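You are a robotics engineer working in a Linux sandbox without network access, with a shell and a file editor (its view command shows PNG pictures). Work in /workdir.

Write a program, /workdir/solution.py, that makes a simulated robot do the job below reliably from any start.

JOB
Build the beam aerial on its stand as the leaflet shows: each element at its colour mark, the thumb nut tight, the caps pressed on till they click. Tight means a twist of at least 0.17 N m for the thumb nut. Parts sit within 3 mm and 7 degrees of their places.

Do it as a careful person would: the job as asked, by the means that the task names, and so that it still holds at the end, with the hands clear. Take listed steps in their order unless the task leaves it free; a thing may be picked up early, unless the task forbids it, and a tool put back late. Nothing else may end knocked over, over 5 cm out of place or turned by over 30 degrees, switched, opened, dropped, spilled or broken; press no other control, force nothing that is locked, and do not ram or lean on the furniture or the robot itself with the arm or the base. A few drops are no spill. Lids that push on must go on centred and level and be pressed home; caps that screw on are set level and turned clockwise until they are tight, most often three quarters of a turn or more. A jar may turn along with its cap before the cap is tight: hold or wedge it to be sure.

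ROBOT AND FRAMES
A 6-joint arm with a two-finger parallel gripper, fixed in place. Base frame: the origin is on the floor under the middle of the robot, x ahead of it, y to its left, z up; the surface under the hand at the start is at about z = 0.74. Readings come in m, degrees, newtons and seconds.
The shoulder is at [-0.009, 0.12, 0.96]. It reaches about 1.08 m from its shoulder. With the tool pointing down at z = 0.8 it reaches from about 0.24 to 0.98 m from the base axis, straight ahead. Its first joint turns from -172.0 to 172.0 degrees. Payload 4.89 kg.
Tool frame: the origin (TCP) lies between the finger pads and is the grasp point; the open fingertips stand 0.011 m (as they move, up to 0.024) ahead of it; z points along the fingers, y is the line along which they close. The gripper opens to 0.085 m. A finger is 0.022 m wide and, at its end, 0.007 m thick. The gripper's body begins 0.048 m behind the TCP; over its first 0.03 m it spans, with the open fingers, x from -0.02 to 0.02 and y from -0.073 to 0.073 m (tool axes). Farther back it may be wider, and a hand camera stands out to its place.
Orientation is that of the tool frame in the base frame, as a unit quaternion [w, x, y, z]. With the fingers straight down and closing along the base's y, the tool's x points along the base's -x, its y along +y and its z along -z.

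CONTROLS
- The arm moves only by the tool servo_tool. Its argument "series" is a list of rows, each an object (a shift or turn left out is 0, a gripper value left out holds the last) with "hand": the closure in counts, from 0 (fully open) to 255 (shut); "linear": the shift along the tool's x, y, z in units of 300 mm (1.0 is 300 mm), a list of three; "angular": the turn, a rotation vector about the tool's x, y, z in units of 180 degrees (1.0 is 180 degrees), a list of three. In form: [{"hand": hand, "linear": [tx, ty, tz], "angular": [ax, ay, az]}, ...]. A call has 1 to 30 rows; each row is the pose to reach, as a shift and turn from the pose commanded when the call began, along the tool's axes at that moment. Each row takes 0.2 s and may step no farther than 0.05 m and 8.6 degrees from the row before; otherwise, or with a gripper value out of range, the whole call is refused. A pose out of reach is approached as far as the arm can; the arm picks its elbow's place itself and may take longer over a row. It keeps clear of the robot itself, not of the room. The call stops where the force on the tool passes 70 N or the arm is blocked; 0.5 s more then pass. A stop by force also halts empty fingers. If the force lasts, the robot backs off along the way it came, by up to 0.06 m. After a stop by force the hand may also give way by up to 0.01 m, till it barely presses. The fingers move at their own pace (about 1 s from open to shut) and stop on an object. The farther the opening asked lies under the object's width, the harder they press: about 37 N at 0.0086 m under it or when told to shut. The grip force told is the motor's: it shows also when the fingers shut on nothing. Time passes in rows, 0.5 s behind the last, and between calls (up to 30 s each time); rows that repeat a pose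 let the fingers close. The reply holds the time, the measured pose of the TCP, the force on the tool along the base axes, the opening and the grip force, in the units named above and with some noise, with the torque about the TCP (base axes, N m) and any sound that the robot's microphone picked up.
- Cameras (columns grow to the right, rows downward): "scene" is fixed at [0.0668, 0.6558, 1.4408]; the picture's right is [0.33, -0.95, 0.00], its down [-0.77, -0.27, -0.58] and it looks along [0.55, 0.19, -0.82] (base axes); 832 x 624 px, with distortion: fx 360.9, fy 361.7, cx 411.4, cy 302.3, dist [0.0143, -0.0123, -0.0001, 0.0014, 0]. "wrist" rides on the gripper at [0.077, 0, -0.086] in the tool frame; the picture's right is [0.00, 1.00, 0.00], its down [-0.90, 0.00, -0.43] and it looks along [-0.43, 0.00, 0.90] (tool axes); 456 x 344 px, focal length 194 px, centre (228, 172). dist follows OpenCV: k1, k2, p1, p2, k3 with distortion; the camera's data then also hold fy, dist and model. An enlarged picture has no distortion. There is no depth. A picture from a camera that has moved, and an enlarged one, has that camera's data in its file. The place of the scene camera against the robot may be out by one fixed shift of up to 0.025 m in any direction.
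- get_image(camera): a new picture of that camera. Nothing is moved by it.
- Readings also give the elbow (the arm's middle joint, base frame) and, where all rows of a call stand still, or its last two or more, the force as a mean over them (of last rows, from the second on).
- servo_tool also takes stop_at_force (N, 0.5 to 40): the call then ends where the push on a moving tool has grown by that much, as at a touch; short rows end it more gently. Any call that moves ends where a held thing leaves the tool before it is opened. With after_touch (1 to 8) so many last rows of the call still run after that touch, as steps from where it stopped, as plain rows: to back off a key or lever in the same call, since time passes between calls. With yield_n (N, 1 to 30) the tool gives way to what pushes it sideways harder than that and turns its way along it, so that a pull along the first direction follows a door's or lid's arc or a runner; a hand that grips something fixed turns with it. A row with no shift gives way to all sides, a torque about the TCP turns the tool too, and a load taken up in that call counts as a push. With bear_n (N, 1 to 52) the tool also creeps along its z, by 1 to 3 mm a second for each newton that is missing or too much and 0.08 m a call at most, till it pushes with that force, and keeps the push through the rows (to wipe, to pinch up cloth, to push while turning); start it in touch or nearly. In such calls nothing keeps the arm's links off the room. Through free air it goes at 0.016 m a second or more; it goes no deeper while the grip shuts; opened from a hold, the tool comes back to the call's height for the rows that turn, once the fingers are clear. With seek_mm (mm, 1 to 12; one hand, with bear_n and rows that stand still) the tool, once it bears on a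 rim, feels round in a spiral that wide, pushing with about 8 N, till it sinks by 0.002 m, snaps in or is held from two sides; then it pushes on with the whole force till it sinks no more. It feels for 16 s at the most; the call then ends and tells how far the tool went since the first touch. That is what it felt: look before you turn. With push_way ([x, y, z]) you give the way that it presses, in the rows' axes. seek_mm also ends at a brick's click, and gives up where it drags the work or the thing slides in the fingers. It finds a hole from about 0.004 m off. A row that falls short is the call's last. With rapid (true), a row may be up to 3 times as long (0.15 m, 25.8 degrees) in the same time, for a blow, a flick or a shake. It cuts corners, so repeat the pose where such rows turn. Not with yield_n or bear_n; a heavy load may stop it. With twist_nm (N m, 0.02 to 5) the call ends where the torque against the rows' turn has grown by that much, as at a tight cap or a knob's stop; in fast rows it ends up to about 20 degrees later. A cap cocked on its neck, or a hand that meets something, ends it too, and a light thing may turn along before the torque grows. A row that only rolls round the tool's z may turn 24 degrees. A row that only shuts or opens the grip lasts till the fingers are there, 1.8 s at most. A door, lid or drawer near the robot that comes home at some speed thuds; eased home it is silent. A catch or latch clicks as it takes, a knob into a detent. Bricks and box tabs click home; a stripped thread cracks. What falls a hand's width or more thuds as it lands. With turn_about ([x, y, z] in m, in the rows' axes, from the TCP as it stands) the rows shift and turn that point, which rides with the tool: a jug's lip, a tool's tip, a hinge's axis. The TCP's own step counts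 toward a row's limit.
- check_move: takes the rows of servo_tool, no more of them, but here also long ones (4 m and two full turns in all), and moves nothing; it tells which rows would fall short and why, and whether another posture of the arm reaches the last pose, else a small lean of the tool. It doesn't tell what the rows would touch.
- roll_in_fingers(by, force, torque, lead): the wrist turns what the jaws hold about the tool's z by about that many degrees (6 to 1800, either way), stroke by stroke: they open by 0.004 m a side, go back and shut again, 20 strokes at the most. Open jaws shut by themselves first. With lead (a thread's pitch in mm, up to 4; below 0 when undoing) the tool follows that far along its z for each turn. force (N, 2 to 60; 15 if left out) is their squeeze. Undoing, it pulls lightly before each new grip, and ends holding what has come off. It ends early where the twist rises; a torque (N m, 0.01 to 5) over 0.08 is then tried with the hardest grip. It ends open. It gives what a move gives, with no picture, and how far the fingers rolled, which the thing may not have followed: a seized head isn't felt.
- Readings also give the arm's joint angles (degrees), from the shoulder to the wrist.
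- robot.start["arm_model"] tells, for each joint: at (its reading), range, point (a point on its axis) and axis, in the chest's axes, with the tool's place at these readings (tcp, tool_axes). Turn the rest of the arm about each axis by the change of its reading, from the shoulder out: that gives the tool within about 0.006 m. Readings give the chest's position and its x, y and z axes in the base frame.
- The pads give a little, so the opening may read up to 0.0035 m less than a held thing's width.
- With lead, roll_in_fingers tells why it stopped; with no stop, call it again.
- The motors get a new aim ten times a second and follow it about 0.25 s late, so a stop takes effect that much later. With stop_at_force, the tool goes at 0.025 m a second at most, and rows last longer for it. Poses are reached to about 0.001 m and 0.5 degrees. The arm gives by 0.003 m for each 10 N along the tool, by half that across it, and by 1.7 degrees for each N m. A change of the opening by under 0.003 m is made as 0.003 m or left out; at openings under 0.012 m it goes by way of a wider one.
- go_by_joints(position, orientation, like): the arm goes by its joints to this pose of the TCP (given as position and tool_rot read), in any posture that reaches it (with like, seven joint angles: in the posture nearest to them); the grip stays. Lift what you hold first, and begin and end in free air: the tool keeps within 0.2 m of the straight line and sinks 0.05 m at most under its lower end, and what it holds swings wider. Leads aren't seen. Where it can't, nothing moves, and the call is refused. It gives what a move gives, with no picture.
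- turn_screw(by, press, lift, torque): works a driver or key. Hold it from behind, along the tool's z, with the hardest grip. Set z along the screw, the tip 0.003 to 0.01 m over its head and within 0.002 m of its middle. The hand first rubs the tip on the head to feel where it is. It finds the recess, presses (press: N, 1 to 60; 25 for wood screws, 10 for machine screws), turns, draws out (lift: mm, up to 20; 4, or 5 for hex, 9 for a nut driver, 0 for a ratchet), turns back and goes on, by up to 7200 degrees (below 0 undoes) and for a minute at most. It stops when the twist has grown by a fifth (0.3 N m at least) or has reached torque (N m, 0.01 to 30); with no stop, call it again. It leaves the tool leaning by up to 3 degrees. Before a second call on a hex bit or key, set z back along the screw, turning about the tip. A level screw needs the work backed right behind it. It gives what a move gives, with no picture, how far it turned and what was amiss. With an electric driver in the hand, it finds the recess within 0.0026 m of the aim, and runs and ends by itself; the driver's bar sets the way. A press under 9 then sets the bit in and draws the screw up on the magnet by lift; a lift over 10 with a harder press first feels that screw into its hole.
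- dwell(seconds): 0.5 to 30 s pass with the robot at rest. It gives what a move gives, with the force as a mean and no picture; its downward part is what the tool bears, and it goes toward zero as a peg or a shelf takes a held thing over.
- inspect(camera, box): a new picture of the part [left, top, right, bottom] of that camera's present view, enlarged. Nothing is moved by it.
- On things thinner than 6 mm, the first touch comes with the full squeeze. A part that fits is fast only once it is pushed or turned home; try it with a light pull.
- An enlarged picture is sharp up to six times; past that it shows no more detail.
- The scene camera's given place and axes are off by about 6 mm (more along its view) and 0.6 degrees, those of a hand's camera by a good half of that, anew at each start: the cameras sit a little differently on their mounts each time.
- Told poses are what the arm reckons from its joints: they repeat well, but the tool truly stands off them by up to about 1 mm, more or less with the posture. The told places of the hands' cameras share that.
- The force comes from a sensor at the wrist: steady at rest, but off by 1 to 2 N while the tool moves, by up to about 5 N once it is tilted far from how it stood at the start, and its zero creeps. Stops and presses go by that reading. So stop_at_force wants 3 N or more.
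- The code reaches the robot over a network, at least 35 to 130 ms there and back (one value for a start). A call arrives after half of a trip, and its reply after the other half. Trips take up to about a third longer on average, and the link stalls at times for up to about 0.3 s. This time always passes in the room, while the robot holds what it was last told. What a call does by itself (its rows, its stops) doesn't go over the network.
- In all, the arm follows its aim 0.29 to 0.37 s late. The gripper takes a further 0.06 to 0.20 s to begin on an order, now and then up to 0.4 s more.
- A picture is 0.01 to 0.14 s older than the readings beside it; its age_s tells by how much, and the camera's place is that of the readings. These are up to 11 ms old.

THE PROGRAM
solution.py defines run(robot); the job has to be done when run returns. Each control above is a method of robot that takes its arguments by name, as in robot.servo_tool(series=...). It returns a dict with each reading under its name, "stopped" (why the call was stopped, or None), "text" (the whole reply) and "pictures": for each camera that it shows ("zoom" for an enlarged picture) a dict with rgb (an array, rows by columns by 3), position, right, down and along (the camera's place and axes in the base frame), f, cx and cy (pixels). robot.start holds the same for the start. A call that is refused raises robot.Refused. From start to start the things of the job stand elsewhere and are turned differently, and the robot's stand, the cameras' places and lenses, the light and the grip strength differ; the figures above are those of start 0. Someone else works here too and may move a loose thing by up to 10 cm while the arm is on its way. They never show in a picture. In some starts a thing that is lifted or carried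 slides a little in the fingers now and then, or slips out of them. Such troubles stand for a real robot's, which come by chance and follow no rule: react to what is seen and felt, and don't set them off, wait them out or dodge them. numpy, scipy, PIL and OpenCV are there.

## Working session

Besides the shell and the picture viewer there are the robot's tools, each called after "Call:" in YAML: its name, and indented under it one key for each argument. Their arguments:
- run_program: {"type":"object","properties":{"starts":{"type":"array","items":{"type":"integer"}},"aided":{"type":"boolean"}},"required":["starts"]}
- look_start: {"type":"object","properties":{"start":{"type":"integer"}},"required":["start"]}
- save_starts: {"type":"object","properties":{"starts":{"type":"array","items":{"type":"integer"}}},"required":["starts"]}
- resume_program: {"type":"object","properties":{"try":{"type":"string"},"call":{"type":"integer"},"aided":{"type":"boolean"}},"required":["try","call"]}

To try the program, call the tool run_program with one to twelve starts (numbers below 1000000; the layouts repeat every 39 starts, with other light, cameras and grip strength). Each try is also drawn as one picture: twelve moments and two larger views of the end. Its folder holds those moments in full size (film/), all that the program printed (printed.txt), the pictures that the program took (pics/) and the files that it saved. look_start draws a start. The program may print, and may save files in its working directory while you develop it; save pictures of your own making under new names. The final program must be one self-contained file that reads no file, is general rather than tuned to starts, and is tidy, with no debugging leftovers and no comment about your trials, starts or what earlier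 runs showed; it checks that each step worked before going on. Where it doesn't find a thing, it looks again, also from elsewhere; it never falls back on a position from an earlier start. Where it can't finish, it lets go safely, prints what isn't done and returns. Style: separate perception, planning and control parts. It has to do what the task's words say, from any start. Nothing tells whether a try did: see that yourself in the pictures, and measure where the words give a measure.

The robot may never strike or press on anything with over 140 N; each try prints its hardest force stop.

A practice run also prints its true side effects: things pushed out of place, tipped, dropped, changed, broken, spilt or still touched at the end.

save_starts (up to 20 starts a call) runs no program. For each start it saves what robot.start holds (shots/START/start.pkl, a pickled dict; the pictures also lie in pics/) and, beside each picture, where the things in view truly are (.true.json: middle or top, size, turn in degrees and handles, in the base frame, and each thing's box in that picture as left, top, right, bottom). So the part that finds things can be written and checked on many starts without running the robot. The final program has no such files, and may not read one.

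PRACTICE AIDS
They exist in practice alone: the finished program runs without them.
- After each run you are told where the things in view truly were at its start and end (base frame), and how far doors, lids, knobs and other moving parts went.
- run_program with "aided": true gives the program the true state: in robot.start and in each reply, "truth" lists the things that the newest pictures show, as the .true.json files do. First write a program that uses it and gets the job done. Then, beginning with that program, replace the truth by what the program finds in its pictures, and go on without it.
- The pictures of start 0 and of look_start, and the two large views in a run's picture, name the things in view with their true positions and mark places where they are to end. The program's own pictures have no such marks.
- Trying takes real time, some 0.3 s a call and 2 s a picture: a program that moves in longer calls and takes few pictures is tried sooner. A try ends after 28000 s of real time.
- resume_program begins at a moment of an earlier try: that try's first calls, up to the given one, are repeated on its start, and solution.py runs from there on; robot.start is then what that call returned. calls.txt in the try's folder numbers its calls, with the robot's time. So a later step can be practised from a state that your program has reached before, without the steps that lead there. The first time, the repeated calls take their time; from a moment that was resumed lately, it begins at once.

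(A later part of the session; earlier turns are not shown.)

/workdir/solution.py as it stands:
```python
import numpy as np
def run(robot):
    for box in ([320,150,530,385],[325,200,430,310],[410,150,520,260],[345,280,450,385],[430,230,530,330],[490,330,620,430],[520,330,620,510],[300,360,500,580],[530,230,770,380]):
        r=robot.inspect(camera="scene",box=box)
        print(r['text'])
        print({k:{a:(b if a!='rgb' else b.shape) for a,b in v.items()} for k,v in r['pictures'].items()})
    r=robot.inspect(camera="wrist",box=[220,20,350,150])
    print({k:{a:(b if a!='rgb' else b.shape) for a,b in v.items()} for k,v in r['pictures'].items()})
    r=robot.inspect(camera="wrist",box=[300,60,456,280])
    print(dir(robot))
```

View /workdir/w/lay.png

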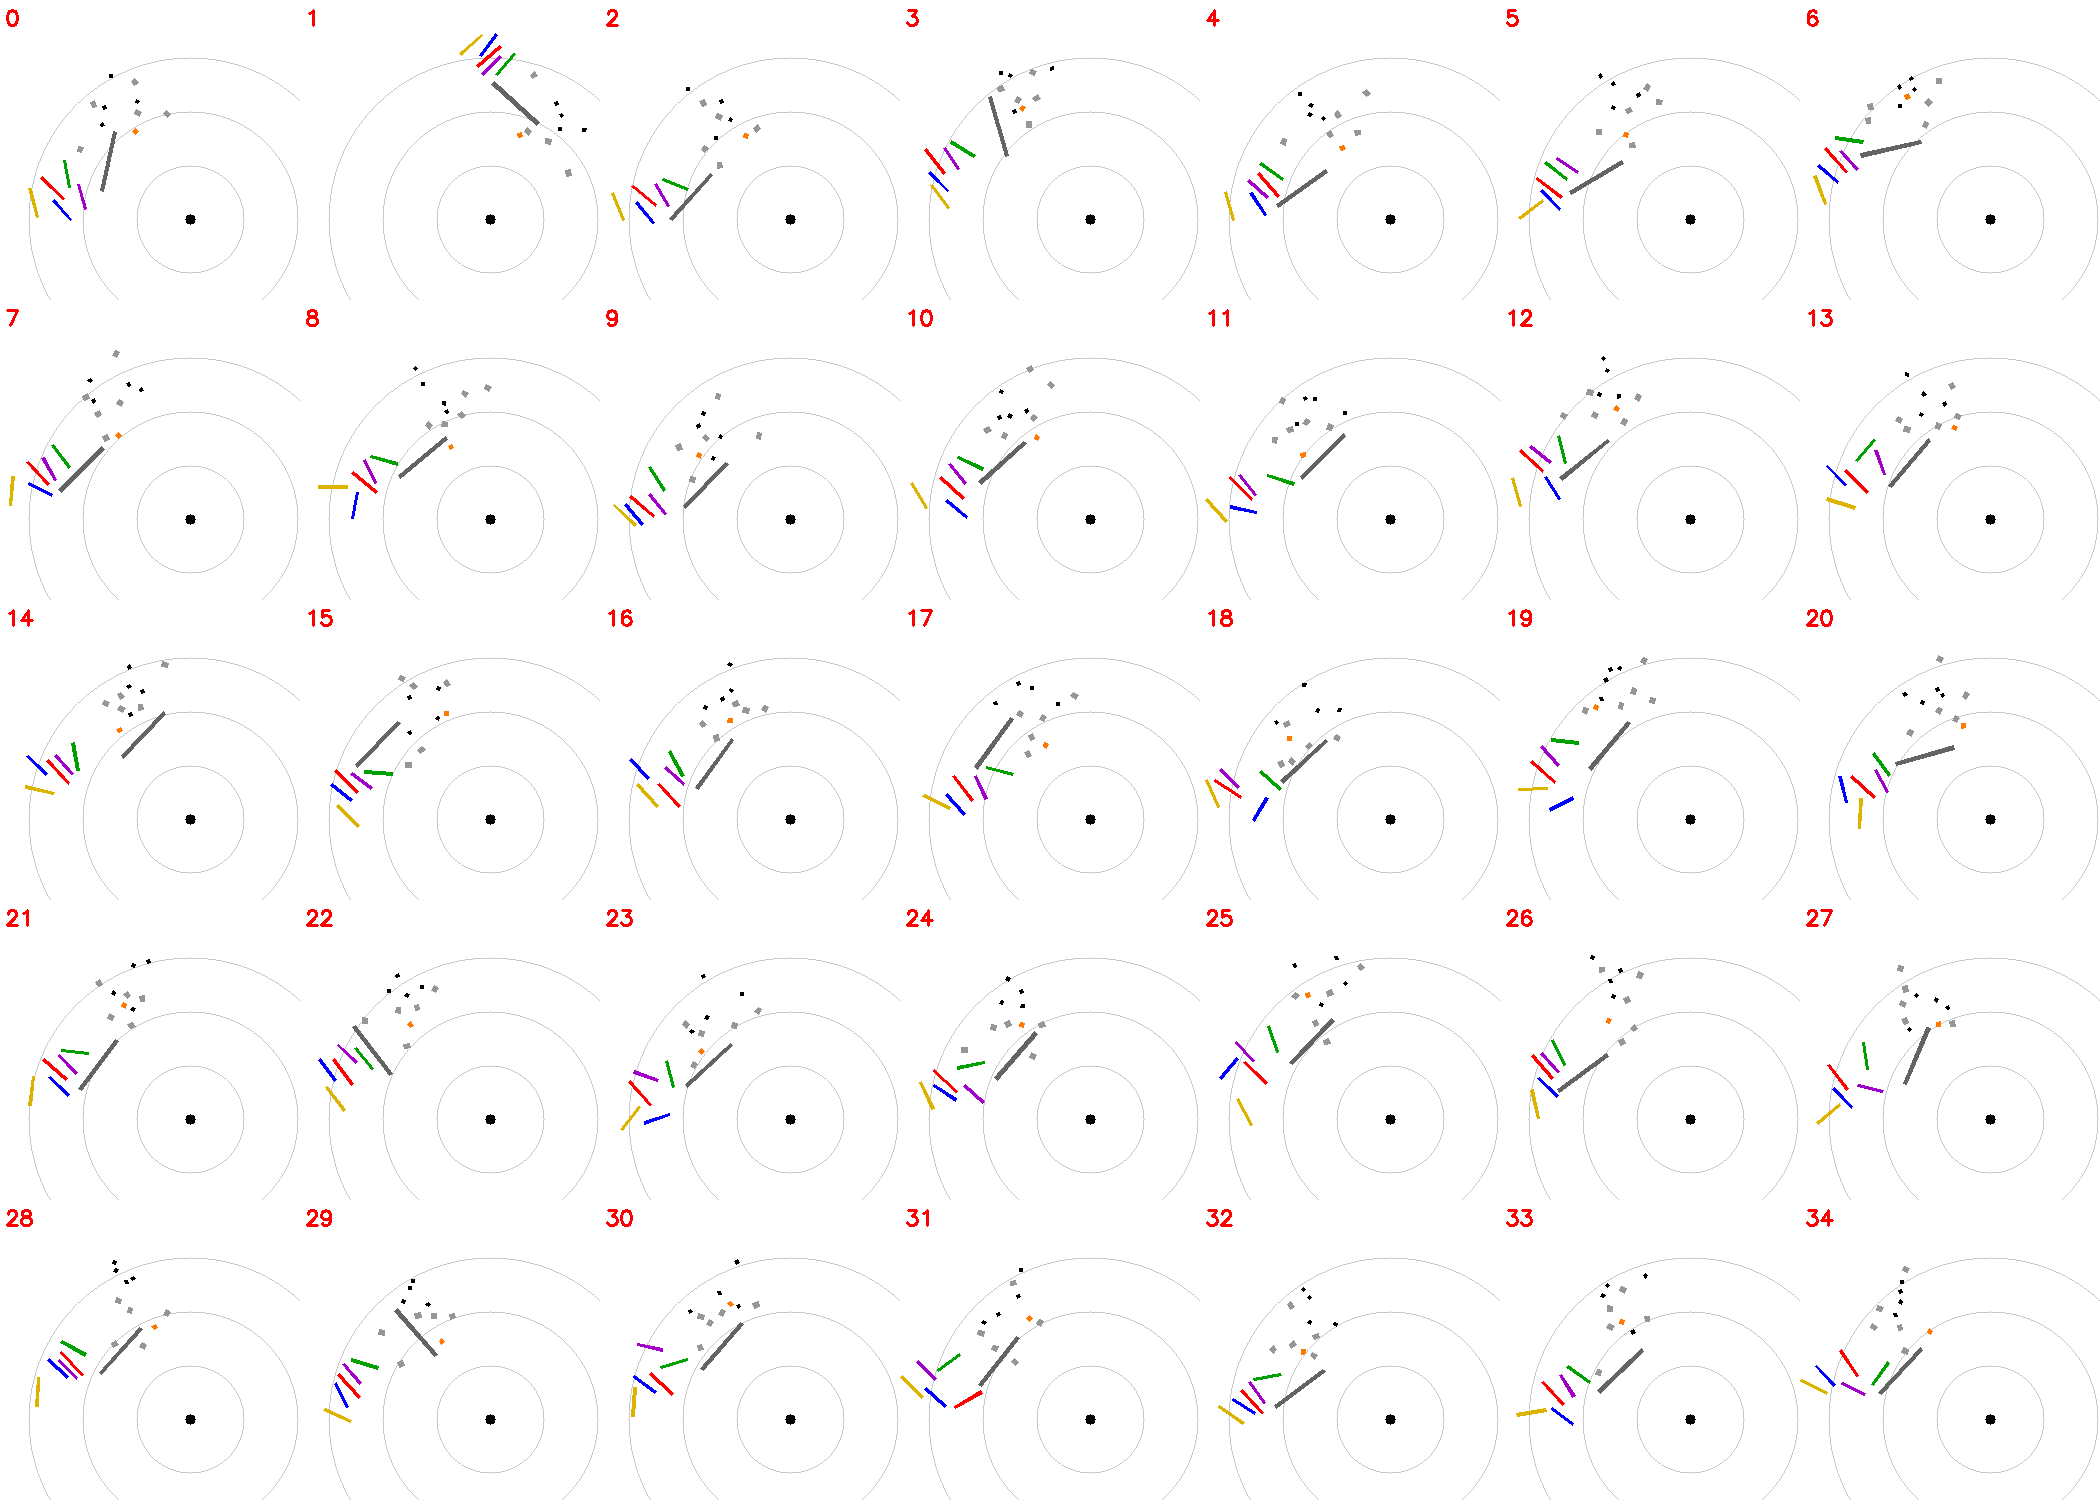

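```bash
cd /workdir; cat > w/base.py <<'EOF'
import numpy as np, pickle, time, cv2
from scipy.spatial.transform import Rotation as Rot
def q2R(q): return Rot.from_quat([q[1],q[2],q[3],q[0]]).as_matrix()
def down(yaw,tilt=0,tilt_dir=0):
    # tool x (camera side) points to azimuth yaw
    c,s=np.cos(np.radians(yaw)),np.sin(np.radians(yaw))
    R=np.array([[c,s,0],[s,-c,0],[0,0,-1.]])
    a=np.radians(tilt_dir)
    return Rot.from_rotvec(np.radians(tilt)*np.array([np.sin(a),-np.cos(a),0])).as_matrix()@R
class A:
    def __init__(s,robot):
        s.r=robot; s.last=robot.start; s.shots=[]; s.upd(robot.start)
    def upd(s,r):
        s.last=r
        if 'position' in r:
            s.p=np.array(r['position']); s.R=q2R(r['tool_rot'])
        return r
    def move(s,p,R=None,hand=None,step=0.04,**kw):
        R=s.R if R is None else R
        while True:
            d=s.R.T@(np.array(p)-s.p); w=Rot.from_matrix(s.R.T@R).as_rotvec()
            n=max(1,int(np.ceil(max(np.linalg.norm(d)/step,np.degrees(np.linalg.norm(w))/8))))
            rows=[dict(linear=list(d*k/n/0.3),angular=list(w*k/n/np.pi)) for k in range(1,min(n,30)+1)]
            if hand is not None:
                for r in rows: r['hand']=hand
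            t=time.time()
            r=s.upd(s.r.servo_tool(series=rows,**kw))
            print('move',np.round(p,4),r['position'],r['stopped'],'real %.1f'%(time.time()-t),list(r.get('pictures',{})))
            if n<=30 or r['stopped']: return r
    def zoom(s,P,half,tag=''):
        cam=s.p+s.R@[0.077,0,-0.086]; ax=s.R@np.array([[0,1,0],[-.903,0,-.43],[-.43,0,.903]]).T
        c=ax.T@(np.array(P)-cam); u=228+194*c[0]/c[2]; v=172+194*c[1]/c[2]; h=194*half/c[2]
        box=[int(max(0,u-h*1.325)),int(max(0,v-h)),int(min(456,u+h*1.325)),int(min(344,v+h))]
        t=time.time()
        r=s.r.inspect(camera='wrist',box=box)
        print('zoom',tag,box,r['text'],'real %.1f'%(time.time()-t))
        s.shots.append(dict(tag=tag,pic=r['pictures']['zoom'],p=s.p,R=s.R,P=P))
        return r
    def view(s,P,yaw,dist,half,tag,tilt=0):
        R=down(yaw,tilt,yaw+180)
        al=R@[-.43,0,.903]
        p=np.array(P)-dist*al-R@[0.077,0,-0.086]
        s.move(p,R)
        s.zoom(P,half,tag)
EOF
cat w/base.py > solution.py; cat >> solution.py <<'EOF'
def run(robot):
    a=A(robot)
    print(robot.start.keys())
    r=a.move(a.p+[0,0,-0.05])
    print(r['text']); print(r.keys())
    S=[0.45,0.52,0.80]
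    for yaw in (180,230,280,130):
        a.view(S,yaw,0.2,0.05,'stand%d'%yaw)
    a.view(S,225,0.2,0.06,'standside',tilt=35)
    a.view([0.381,0.453,0.76],180,0.25,0.06,'boom')
    a.view([0.381,0.453,0.76],258,0.28,0.13,'boomside')
    a.view([0.65,0.289,0.75],147,0.18,0.025,'saddle')
    a.view([0.65,0.289,0.75],147,0.2,0.025,'saddle side',tilt=40)
    a.view([0.65,0.289,0.75],237,0.2,0.025,'saddle side2',tilt=40)
    a.view([0.549,0.302,0.747],200,0.18,0.02,'nut')
    a.view([0.549,0.302,0.747],200,0.2,0.02,'nut side',tilt=40)
    a.view([0.712,0.293,0.748],180,0.18,0.02,'cap')
    a.view([0.712,0.293,0.748],170,0.2,0.02,'cap side',tilt=40)
    a.move([0.4,0.45,0.95],down(225))
    a.view([0.185,0.6,0.747],287,0.2,0.03,'el')
    a.view([0.185,0.6,0.747],287,0.2,0.03,'el side',tilt=40)
    pickle.dump(a.shots,open('shots.pkl','wb'))
EOF
```

```text
(no output)
```

Call:
run_program:
  starts: [0]
  aided: true

```text
start 0: the program ran to its end; ended at 44 s after 34 calls; force stops 0; side effects: none; picture: runs/004_start0/film.png
truly, at the start (base frame, m): aerial boom middle [0.381, 0.453, 0.764], turned -12.0 degrees; element saddle middle [0.447, 0.61, 0.75], turned -107.0 degrees; red element middle [0.232, 0.765, 0.747], turned -44.0 degrees; element saddle middle [0.822, 0.306, 0.75], turned 130.0 degrees; gold element middle [0.151, 0.869, 0.747], turned 105.0 degrees; element saddle middle [0.65, 0.289, 0.75], turned -33.0 degrees; green element middle [0.31, 0.684, 0.747], turned -79.0 degrees; element saddle middle [0.646, 0.128, 0.75], turned -49.0 degrees; blue element middle [0.11, 0.71, 0.747], turned -48.0 degrees; element saddle middle [0.698, 0.535, 0.75], turned -68.0 degrees; purple element middle [0.185, 0.6, 0.747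], turned -73.0 degrees; thumb nut middle [0.549, 0.302, 0.747], turned 133.0 degrees; keeper cap middle [0.584, 0.487, 0.748], turned -60.0 degrees; keeper cap middle [0.681, 0.476, 0.748], turned -75.0 degrees; keeper cap middle [0.712, 0.293, 0.748], turned 145.0 degrees; keeper cap middle [0.856, 0.441, 0.748], turned 91.0 degrees
truly, at the end (base frame, m): aerial boom middle [0.381, 0.453, 0.764], turned -12.0 degrees; element saddle middle [0.447, 0.61, 0.75], turned -107.0 degrees; red element middle [0.232, 0.765, 0.747], turned -44.0 degrees; element saddle middle [0.822, 0.306, 0.75], turned 130.0 degrees; gold element middle [0.151, 0.869, 0.747], turned 105.0 degrees; element saddle middle [0.65, 0.289, 0.75], turned -33.0 degrees; green element middle [0.31, 0.684, 0.747], turned -79.0 degrees; element saddle middle [0.646, 0.128, 0.75], turned -49.0 degrees; blue element middle [0.11, 0.71, 0.747], turned -48.0 degrees; element saddle middle [0.698, 0.535, 0.75], turned -68.0 degrees; purple element middle [0.185, 0.6, 0.747], turned -73.0 degrees; thumb nut middle [0.549, 0.302, 0.747], turned 133.0 degrees; keeper cap middle [0.584, 0.487, 0.748], turned -60.0 degrees; keeper cap middle [0.681, 0.476, 0.748], turned -75.0 degrees; keeper cap middle [0.712, 0.293, 0.748], turned 145.0 degrees; keeper cap middle [0.856, 0.441, 0.748], turned 91.0 degrees
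 3.55 times; it has an f, cx and cy of its own real 0.2
move [0.4442 0.5131 0.8946] [0.4446, 0.5135, 0.8944] None real 0.4 []
zoom stand230 [163, 123, 292, 220] 3.53 times; it has an f, cx and cy of its own real 0.4
move [0.4516 0.5111 0.8946] [0.4521, 0.5113, 0.895] None real 0.3 []
zoom stand280 [164, 123, 292, 220] 3.55 times; it has an f, cx and cy of its own real 0.2
move [0.4442 0.5269 0.8946] [0.4443, 0.5268, 0.8945] None real 0.7 []
zoom stand130 [163, 123, 292, 220] 3.53 times; it has an f, cx and cy of its own real 0.4
move [0.4064 0.4764 0.8723] [0.4058, 0.4759, 0.873] None real 0.6 []
zoom standside [151, 113, 304, 229] 2.96 times; it has an f, cx and cy of its own real 0.2
move [0.3505 0.453  0.8998] [0.3508, 0.4531, 0.8995] None real 0.4 []
zoom boom [166, 125, 289, 219] 3.66 times; it has an f, cx and cy of its own real 0.3
move [0.372  0.4105 0.9268] [0.3722, 0.4107, 0.9269] None real 0.4 []
zoom boomside [108, 81, 347, 261] 1.91 times; it has an f, cx and cy of its own real 0.2
move [0.6497 0.2892 0.8265] [0.6497, 0.2886, 0.8274] None real 0.5 []
zoom saddle [193, 144, 264, 198] 6.37 times; it has an f, cx and cy of its own real 0.4
move [0.5932 0.3259 0.8167] [0.5931, 0.326, 0.8172] None real 0.3 []
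zoom saddle side [195, 146, 259, 195] 7.02 times; it has an f, cx and cy of its own real 0.2
move [0.6131 0.2322 0.8167] [0.6133, 0.2323, 0.8166] None real 0.5 []
zoom saddle side2 [195, 147, 259, 196] 7.02 times; it has an f, cx and cy of its own real 0.4
move [0.5486 0.3019 0.8235] [0.5485, 0.3022, 0.8232] None real 0.3 []
zoom nut [199, 150, 256, 193] 8.00 times; it has an f, cx and cy of its own real 0.2
move [0.4854 0.2788 0.8137] [0.4858, 0.2784, 0.8135] None real 0.9 []
zoom nut side [202, 152, 254, 191] 8.77 times; it has an f, cx and cy of its own real 0.3
move [0.7116 0.293  0.8245] [0.7119, 0.2935, 0.8253] None real 0.4 []
zoom cap [198, 149, 255, 192] 8.00 times; it has an f, cx and cy of its own real 0.4
move [0.6453 0.3048 0.8147] [0.645, 0.3042, 0.8146] None real 0.3 []
zoom cap side [202, 152, 254, 191] 8.77 times; it has an f, cx and cy of its own real 0.2
move [0.4  0.45 0.95] [0.3993, 0.4493, 0.9494] None real 0.4 []
move [0.1876 0.5914 0.8416] [0.1882, 0.5931, 0.8425] None real 0.4 []
zoom el [190, 141, 267, 199] 5.92 times; it has an f, cx and cy of its own real 0.4
move [0.2048 0.5353 0.8137] [0.2049, 0.5356, 0.8145] None real 0.3 []
zoom el side [189, 141, 266, 199] 5.92 times; it has an f, cx and cy of its own real 0.2
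```

```bash
cd /workdir; ls runs; d=$(ls -d runs/* | tail -1); ls $d $d/pics; cat $d/printed.txt
```

```text
003_start0
004_start0
runs/004_start0:
calls.txt
film
film.png
pics
printed.txt
shots.pkl
solution.py

runs/004_start0/pics:
000_scene.json
000_scene.png
000_wrist.json
000_wrist.png
003_zoom.json
003_zoom.png
006_zoom.json
006_zoom.png
008_zoom.json
008_zoom.png
011_zoom.json
011_zoom.png
013_zoom.json
013_zoom.png
016_zoom.json
016_zoom.png
018_zoom.json
018_zoom.png
021_zoom.json
021_zoom.png
023_zoom.json
023_zoom.png
026_zoom.json
026_zoom.png
028_zoom.json
028_zoom.png
030_zoom.json
030_zoom.png
033_zoom.json
033_zoom.png
035_zoom.json
035_zoom.png
039_zoom.json
039_zoom.png
041_zoom.json
041_zoom.png
dict_keys(['stopped', 'text', 'time_s', 'position', 'tool_rot', 'ft_force', 'ft_torque', 'opening', 'grip_force', 'joint angles', 'elbow', 'chest position', 'chest axes', 'truth', 'pictures', 'arm_model'])
move [0.4887 0.3997 1.0654] [0.4894, 0.4, 1.065] None real 0.2 []
time_s: 1.0
position: [0.4894, 0.4, 1.065]
tool_rot: [-0.001, 0.0, 1.0, 0.0]
ft_force: [0.2, -0.2, 0.5]
ft_torque: [0.03, 0.02, 0.04]
opening: 0.0853
grip_force: 0.0
joint angles: [29.8, 11.7, 0.0, 88.5, 100.1, 90.0, 29.8]
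elbow: [0.1312, 0.0489, 1.3762]
joints allow a turn about the tool's z of: [140.0, -200.0]
chest position: [0.0, 0.0001, 0.96]
chest axes: [[1.0, 0.0, 0.0], [0.0, 1.0, 0.0], [0.0, 0.0, 1.0]]
dict_keys(['stopped', 'text', 'time_s', 'position', 'tool_rot', 'ft_force', 'ft_torque', 'opening', 'grip_force', 'joint angles', 'elbow', "joints allow a turn about the tool's z of", 'chest position', 'chest axes', 'truth', 'pictures'])
move [0.441  0.52   0.8946] [0.4399, 0.5195, 0.8945] None real 0.3 []
zoom stand180 [164, 124, 292, 221] 3.55 times; it has an f, cx and cy of its own real 0.2
move [0.4442 0.5131 0.8946] [0.4446, 0.5135, 0.8944] None real 0.4 []
zoom stand230 [163, 123, 292, 220] 3.53 times; it has an f, cx and cy of its own real 0.4
move [0.4516 0.5111 0.8946] [0.4521, 0.5113, 0.895] None real 0.3 []
zoom stand280 [164, 123, 292, 220] 3.55 times; it has an f, cx and cy of its own real 0.2
move [0.4442 0.5269 0.8946] [0.4443, 0.5268, 0.8945] None real 0.7 []
zoom stand130 [163, 123, 292, 220] 3.53 times; it has an f, cx and cy of its own real 0.4
move [0.4064 0.4764 0.8723] [0.4058, 0.4759, 0.873] None real 0.6 []
zoom standside [151, 113, 304, 229] 2.96 times; it has an f, cx and cy of its own real 0.2
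move [0.3505 0.453  0.8998] [0.3508, 0.4531, 0.8995] None real 0.4 []
zoom boom [166, 125, 289, 219] 3.66 times; it has an f, cx and cy of its own real 0.3
move [0.372  0.4105 0.9268] [0.3722, 0.4107, 0.9269] None real 0.4 []
zoom boomside [108, 81, 347, 261] 1.91 times; it has an f, cx and cy of its own real 0.2
move [0.6497 0.2892 0.8265] [0.6497, 0.2886, 0.8274] None real 0.5 []
zoom saddle [193, 144, 264, 198] 6.37 times; it has an f, cx and cy of its own real 0.4
move [0.5932 0.3259 0.8167] [0.5931, 0.326, 0.8172] None real 0.3 []
zoom saddle side [195, 146, 259, 195] 7.02 times; it has an f, cx and cy of its own real 0.2
move [0.6131 0.2322 0.8167] [0.6133, 0.2323, 0.8166] None real 0.5 []
zoom saddle side2 [195, 147, 259, 196] 7.02 times; it has an f, cx and cy of its own real 0.4
move [0.5486 0.3019 0.8235] [0.5485, 0.3022, 0.8232] None real 0.3 []
zoom nut [199, 150, 256, 193] 8.00 times; it has an f, cx and cy of its own real 0.2
move [0.4854 0.2788 0.8137] [0.4858, 0.2784, 0.8135] None real 0.9 []
zoom nut side [202, 152, 254, 191] 8.77 times; it has an f, cx and cy of its own real 0.3
move [0.7116 0.293  0.8245] [0.7119, 0.2935, 0.8253] None real 0.4 []
zoom cap [198, 149, 255, 192] 8.00 times; it has an f, cx and cy of its own real 0.4
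move [0.6453 0.3048 0.8147] [0.645, 0.3042, 0.8146] None real 0.3 []
zoom cap side [202, 152, 254, 191] 8.77 times; it has an f, cx and cy of its own real 0.2
move [0.4  0.45 0.95] [0.3993, 0.4493, 0.9494] None real 0.4 []
move [0.1876 0.5914 0.8416] [0.1882, 0.5931, 0.8425] None real 0.4 []
zoom el [190, 141, 267, 199] 5.92 times; it has an f, cx and cy of its own real 0.4
move [0.2048 0.5353 0.8137] [0.2049, 0.5356, 0.8145] None real 0.3 []
zoom el side [189, 141, 266, 199] 5.92 times; it has an f, cx and cy of its own real 0.2
```

```bash
cd /workdir; cat > w/showshots.py <<'EOF'
import pickle,sys,cv2,numpy as np
sh=pickle.load(open(sys.argv[1],'rb'))
ims=[]
for s in sh:
    im=s['pic']['rgb'][:,:,::-1].copy(); im=cv2.resize(im,(456,344)); cv2.putText(im,s['tag'],(5,20),0,0.6,(0,255,255),1); ims.append(im)
while len(ims)%4: ims.append(np.zeros_like(ims[0]))
cv2.imwrite('w/v.png',np.vstack([np.hstack(ims[i:i+4]) for i in range(0,len(ims),4)]))
EOF
python3 w/showshots.py runs/004_start0/shots.pkl
```

```text
(no output)
```

View /workdir/w/v.png

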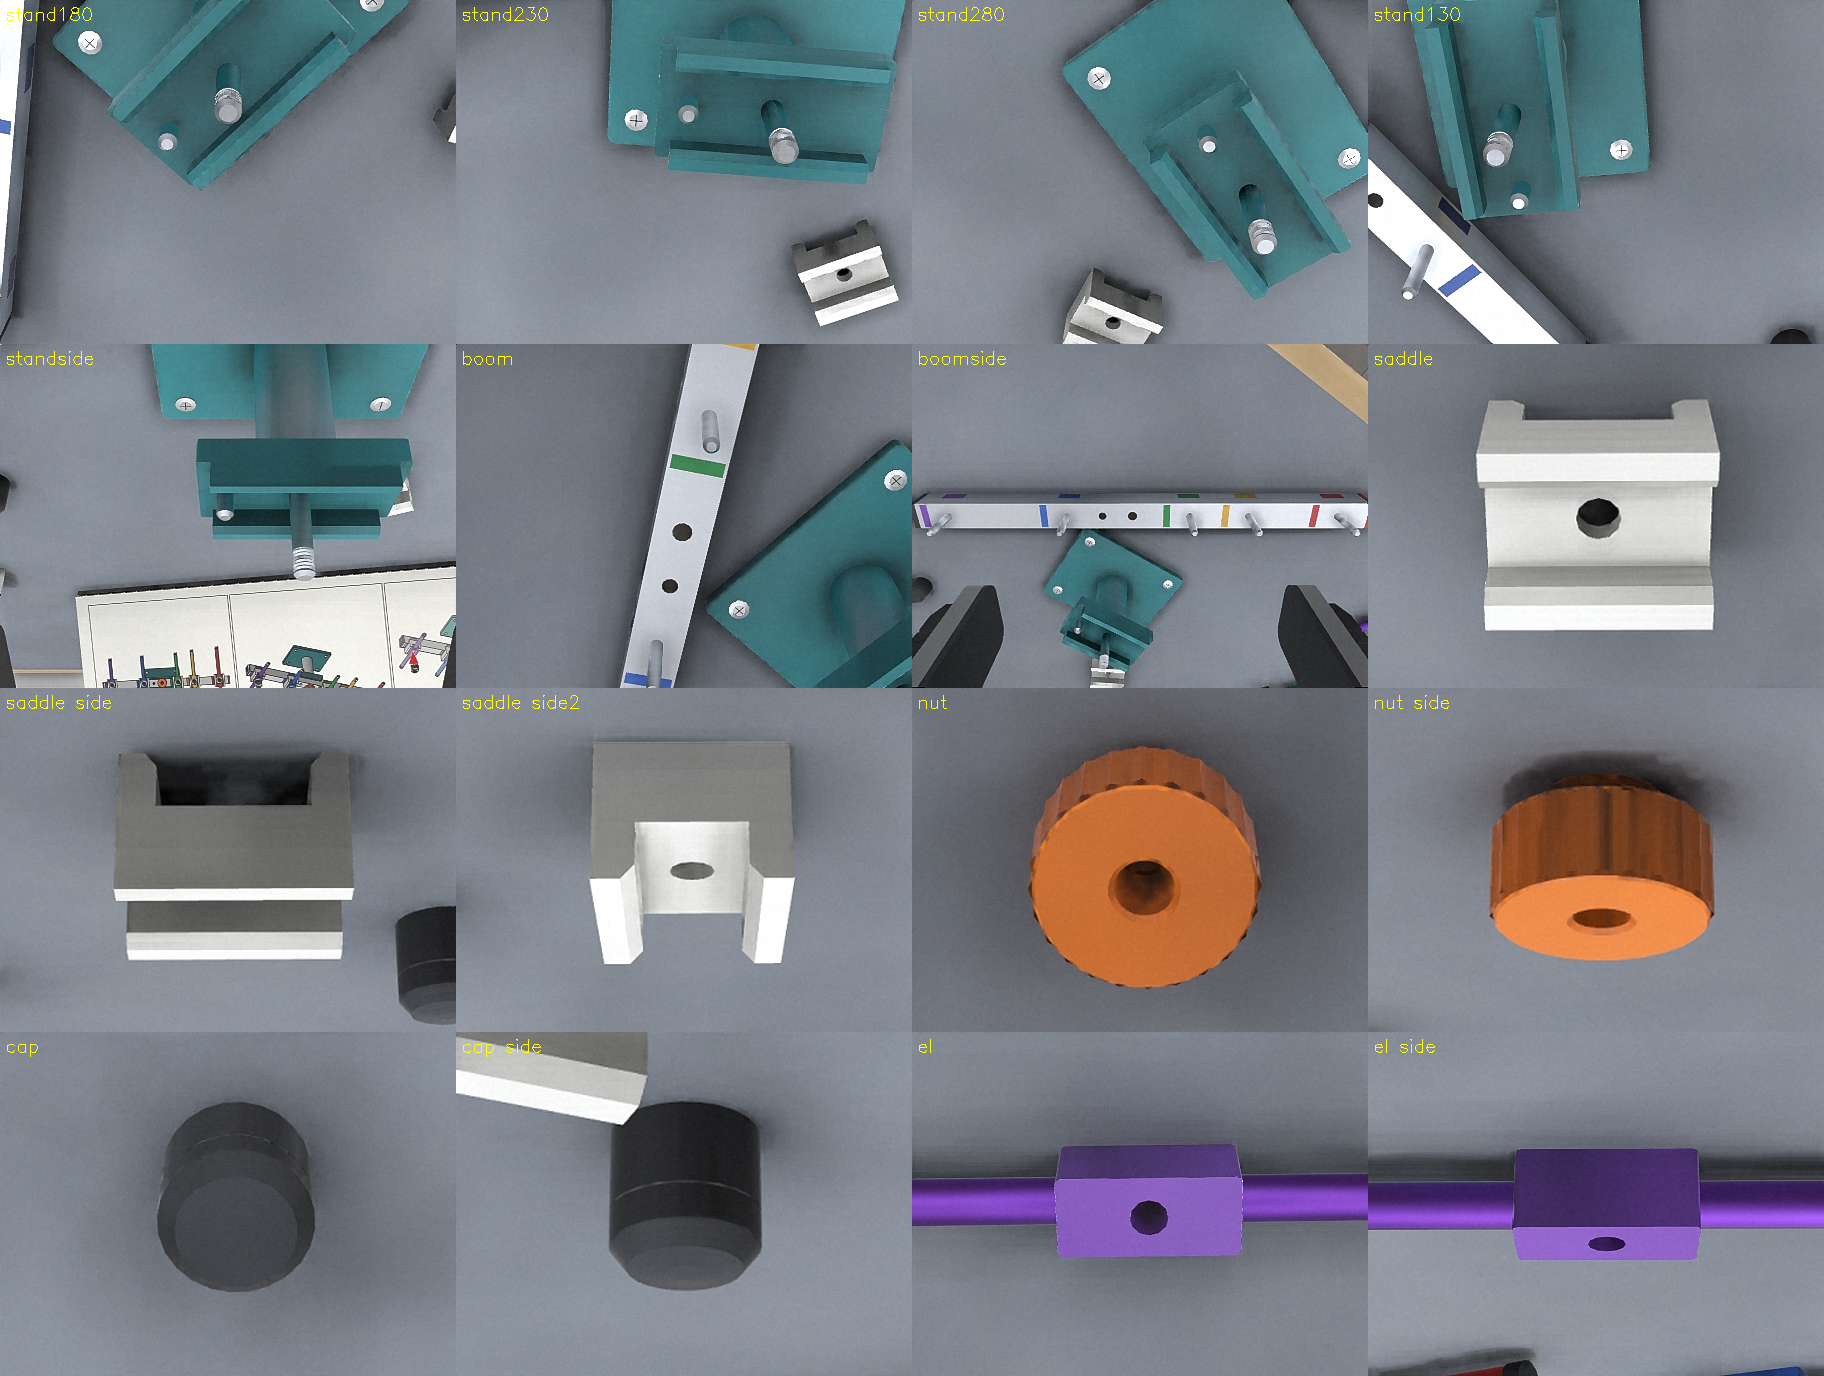

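```bash
cd /workdir; cat > w/ortho.py <<'EOF'
import pickle,numpy as np,cv2
def proj(pic,P):
    d=P-pic['position']; z=d@pic['along']; x=d@pic['right']/z; y=d@pic['down']/z
    if 'dist' in pic:
        k1,k2,p1,p2,k3=pic['dist']; r2=x*x+y*y; g=1+k1*r2+k2*r2**2+k3*r2**3
        x,y=x*g+2*p1*x*y+p2*(r2+2*x*x),y*g+p1*(r2+2*y*y)+2*p2*x*y
        x=np.where(r2>2.3,99,x)
    u=pic['cx']+pic['f']*x; v=pic['cy']+pic.get('fy',pic['f'])*y
    return np.where(z>0,u,-9),v
allth=pickle.load(open('w/allth.pkl','rb'))
tiles=[]
for s in range(40):
    d=pickle.load(open(f'shots/{s}/start.pkl','rb'))
    c=np.mean([t['centre'] for t in allth[s] if 'element' in t['name']],0)
    xs,ys=np.meshgrid(np.arange(370)*0.004,np.arange(370)*0.004)
    P=np.dstack([c[0]+0.74-ys,c[1]+0.74-xs,0*xs+0.74])
    u,v=proj(d['pictures']['scene'],P)
    im=cv2.remap(d['pictures']['scene']['rgb'][:,:,::-1].copy(),u.astype('f4'),v.astype('f4'),1)
    cv2.putText(im,str(s),(5,25),0,0.7,(0,0,255),2)
    cv2.circle(im,(int((c[1]+0.74-d['position'][1])/0.004),int((c[0]+0.74-d['position'][0])/0.004)),4,(0,0,255),-1)
    tiles.append(im)
cv2.imwrite('w/o1.png',np.vstack([np.hstack(tiles[i:i+5]) for i in range(0,20,5)]))
cv2.imwrite('w/o2.png',np.vstack([np.hstack(tiles[i:i+5]) for i in range(20,40,5)]))
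for s in range(40):
    for t in allth[s]:
        x,y,_=t['centre']; r=np.hypot(x-0.06,y)
        if r>0.9:
            az=np.degrees(np.arctan2(y,x-0.06))
            print(s,t['name'],round(r,3),'long axis vs radial',round((t['yaw']+90-az+90)%180-90))
print([t['centre'] for t in allth[0]][:3],[t['centre'] for t in allth[39]][:3])
EOF
python3 w/ortho.py
```

```text
0 keeper cap 0.91 long axis vs radial -28
1 red element 0.904 long axis vs radial -49
1 gold element 0.975 long axis vs radial -54
1 blue element 0.967 long axis vs radial -37
2 gold element 0.958 long axis vs radial -63
2 keeper cap 0.919 long axis vs radial -31
3 red element 0.918 long axis vs radial -31
3 keeper cap 0.949 long axis vs radial -31
3 keeper cap 0.913 long axis vs radial 30
5 keeper cap 0.938 long axis vs radial -80
6 red element 0.916 long axis vs radial -28
6 gold element 0.957 long axis vs radial -59
6 element saddle 0.912 long axis vs radial -38
6 blue element 0.933 long axis vs radial -25
7 gold element 1.003 long axis vs radial -86
7 element saddle 1.008 long axis vs radial -50
7 keeper cap 0.949 long axis vs radial -80
8 keeper cap 0.932 long axis vs radial 24
9 gold element 0.919 long axis vs radial -43
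10 gold element 0.958 long axis vs radial -51
11 gold element 0.966 long axis vs radial -44
12 element saddle 0.906 long axis vs radial 4
12 red element 0.937 long axis vs radial -23
12 gold element 0.977 long axis vs radial -65
12 purple element 0.906 long axis vs radial -15
12 keeper cap 1.014 long axis vs radial 28
12 keeper cap 0.943 long axis vs radial 31
13 keeper cap 0.928 long axis vs radial 51
14 blue element 0.902 long axis vs radial -26
14 keeper cap 0.911 long axis vs radial 12
15 element saddle 0.922 long axis vs radial 39
16 keeper cap 0.922 long axis vs radial -56
18 red element 0.915 long axis vs radial -23
18 gold element 0.997 long axis vs radial -59
18 purple element 0.92 long axis vs radial -32
19 element saddle 0.918 long axis vs radial -48
19 keeper cap 0.903 long axis vs radial -86
19 keeper cap 0.943 long axis vs radial 75
19 keeper cap 0.925 long axis vs radial 42
20 element saddle 0.931 long axis vs radial 49
21 element saddle 0.909 long axis vs radial -1
21 keeper cap 0.909 long axis vs radial 49
21 keeper cap 0.906 long axis vs radial 8
22 blue element 0.945 long axis vs radial -36
22 keeper cap 0.907 long axis vs radial -35
22 keeper cap 0.948 long axis vs radial -10
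23 keeper cap 0.929 long axis vs radial -4
24 gold element 0.917 long axis vs radial -57
24 keeper cap 0.903 long axis vs radial -65
25 blue element 0.936 long axis vs radial 67
25 keeper cap 1.005 long axis vs radial 84
25 keeper cap 0.945 long axis vs radial -10
26 element saddle 0.963 long axis vs radial 63
26 keeper cap 1.049 long axis vs radial 37
26 keeper cap 0.911 long axis vs radial -1
27 element saddle 0.974 long axis vs radial -44
28 keeper cap 0.922 long axis vs radial -50
28 keeper cap 0.966 long axis vs radial -46
30 keeper cap 0.921 long axis vs radial 21
31 gold element 1.005 long axis vs radial -36
31 purple element 0.948 long axis vs radial -28
31 keeper cap 0.914 long axis vs radial 68
34 gold element 0.996 long axis vs radial -17
34 element saddle 0.953 long axis vs radial 35
34 blue element 0.947 long axis vs radial -31
34 keeper cap 0.903 long axis vs radial -28
35 red element 0.91 long axis vs radial -28
35 blue element 0.981 long axis vs radial -15
35 keeper cap 1.002 long axis vs radial 33
36 blue element 0.914 long axis vs radial -56
37 blue element 0.905 long axis vs radial -19
38 red element 0.919 long axis vs radial -30
38 element saddle 0.983 long axis vs radial -40
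38 gold element 0.926 long axis vs radial -54
38 blue element 0.941 long axis vs radial -29
38 keeper cap 0.902 long axis vs radial 86
38 keeper cap 0.965 long axis vs radial -21
39 keeper cap 0.91 long axis vs radial -28
[[0.381, 0.453, 0.764], [0.447, 0.61, 0.75], [0.232, 0.765, 0.747]] [[0.381, 0.453, 0.764], [0.447, 0.61, 0.75], [0.232, 0.765, 0.747]]
```

View /workdir/w/o1.png

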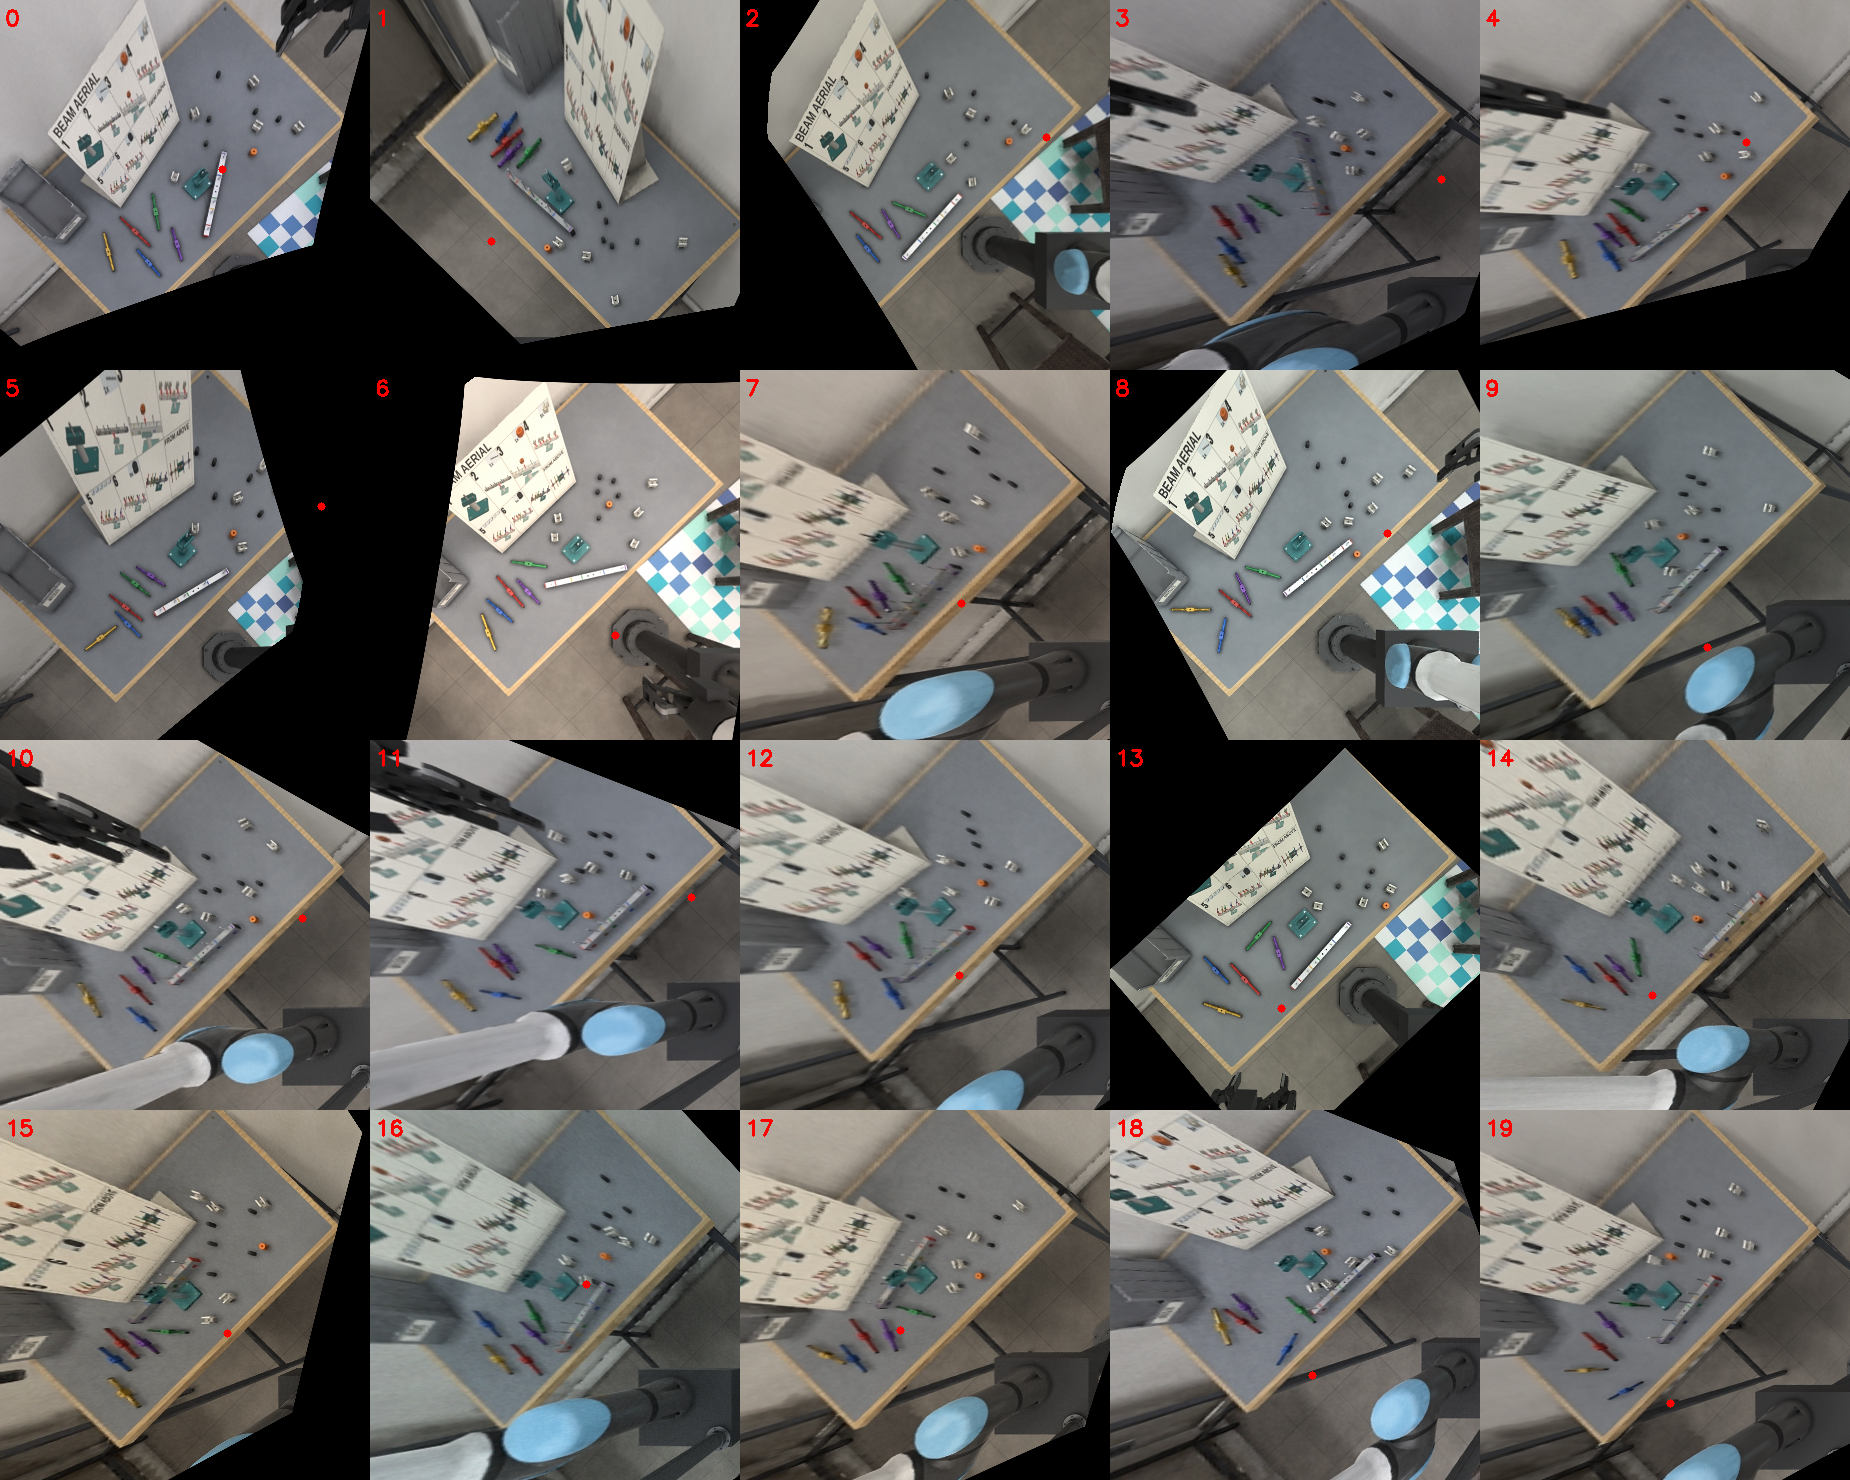

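```bash
cd /workdir; cat w/base.py > solution.py; cat >> solution.py <<'EOF'
def run(robot):
    a=A(robot)
    sc=robot.start['pictures']['scene']
    def shot(tag,cam='wrist'):
        r=robot.get_image(camera=cam); a.shots.append(dict(tag=tag,pic=r['pictures'][cam],p=a.p,R=a.R,op=a.last['opening']))
    def szoom(P,half,tag):
        d=np.array(P)-sc['position']; z=d@sc['along']; u=sc['cx']+sc['f']*(d@sc['right'])/z; v=sc['cy']+sc['f']*(d@sc['down'])/z; h=sc['f']*half/z
        r=robot.inspect(camera='scene',box=[int(max(0,u-h*1.33)),int(max(0,v-h)),int(min(832,u+h*1.33)),int(min(624,v+h))])
        a.shots.append(dict(tag=tag,pic=r['pictures']['zoom'],p=a.p,R=a.R,op=a.last['opening']))
    # look toward the scene camera
    p=np.array([0.5,0.1,1.1]); al=sc['position']-p; al/=np.linalg.norm(al)
    az=np.degrees(np.arctan2(al[1],al[0]))
    a.move(p,down(az+180,0,az))
    a.move(p,down(az+180,60,az))
    shot('toward scene cam')
    a.move(p,down(az+180,0,az))
    a.move([0.4,0.3,0.95],down(225))
    for h in (0,128,170,200,225,255):
        r=a.upd(robot.servo_tool(series=[dict(hand=h)])); print(h,r['opening'],r['grip_force'],r['time_s'])
        shot('hand%d'%h)
    for k in range(6):
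        a.move([0.42,0.32,0.93],down(225))
        print(Rot.from_matrix(a.R.T@down(225)).as_rotvec(degrees=True),a.last['ft_force'],a.last['ft_torque'])
    for k in range(3):
        r=a.upd(robot.dwell(seconds=0.5)); print(r['position'],r['tool_rot'],r['joint angles'],r['ft_force'])
    for k in range(6):
        r=a.upd(robot.servo_tool(series=[dict(linear=[0.0003/0.3,0,0])])); print(r['position'],r['tool_rot'])
    for k in range(3):
        r=a.upd(robot.servo_tool(series=[dict(linear=[0,0,0])])); print(r['position'],r['tool_rot'])
    print(robot.check_move(series=[dict(linear=[-2,0,0])]))
    pickle.dump(a.shots,open('shots.pkl','wb'))
EOF
```

```text
(no output)
```

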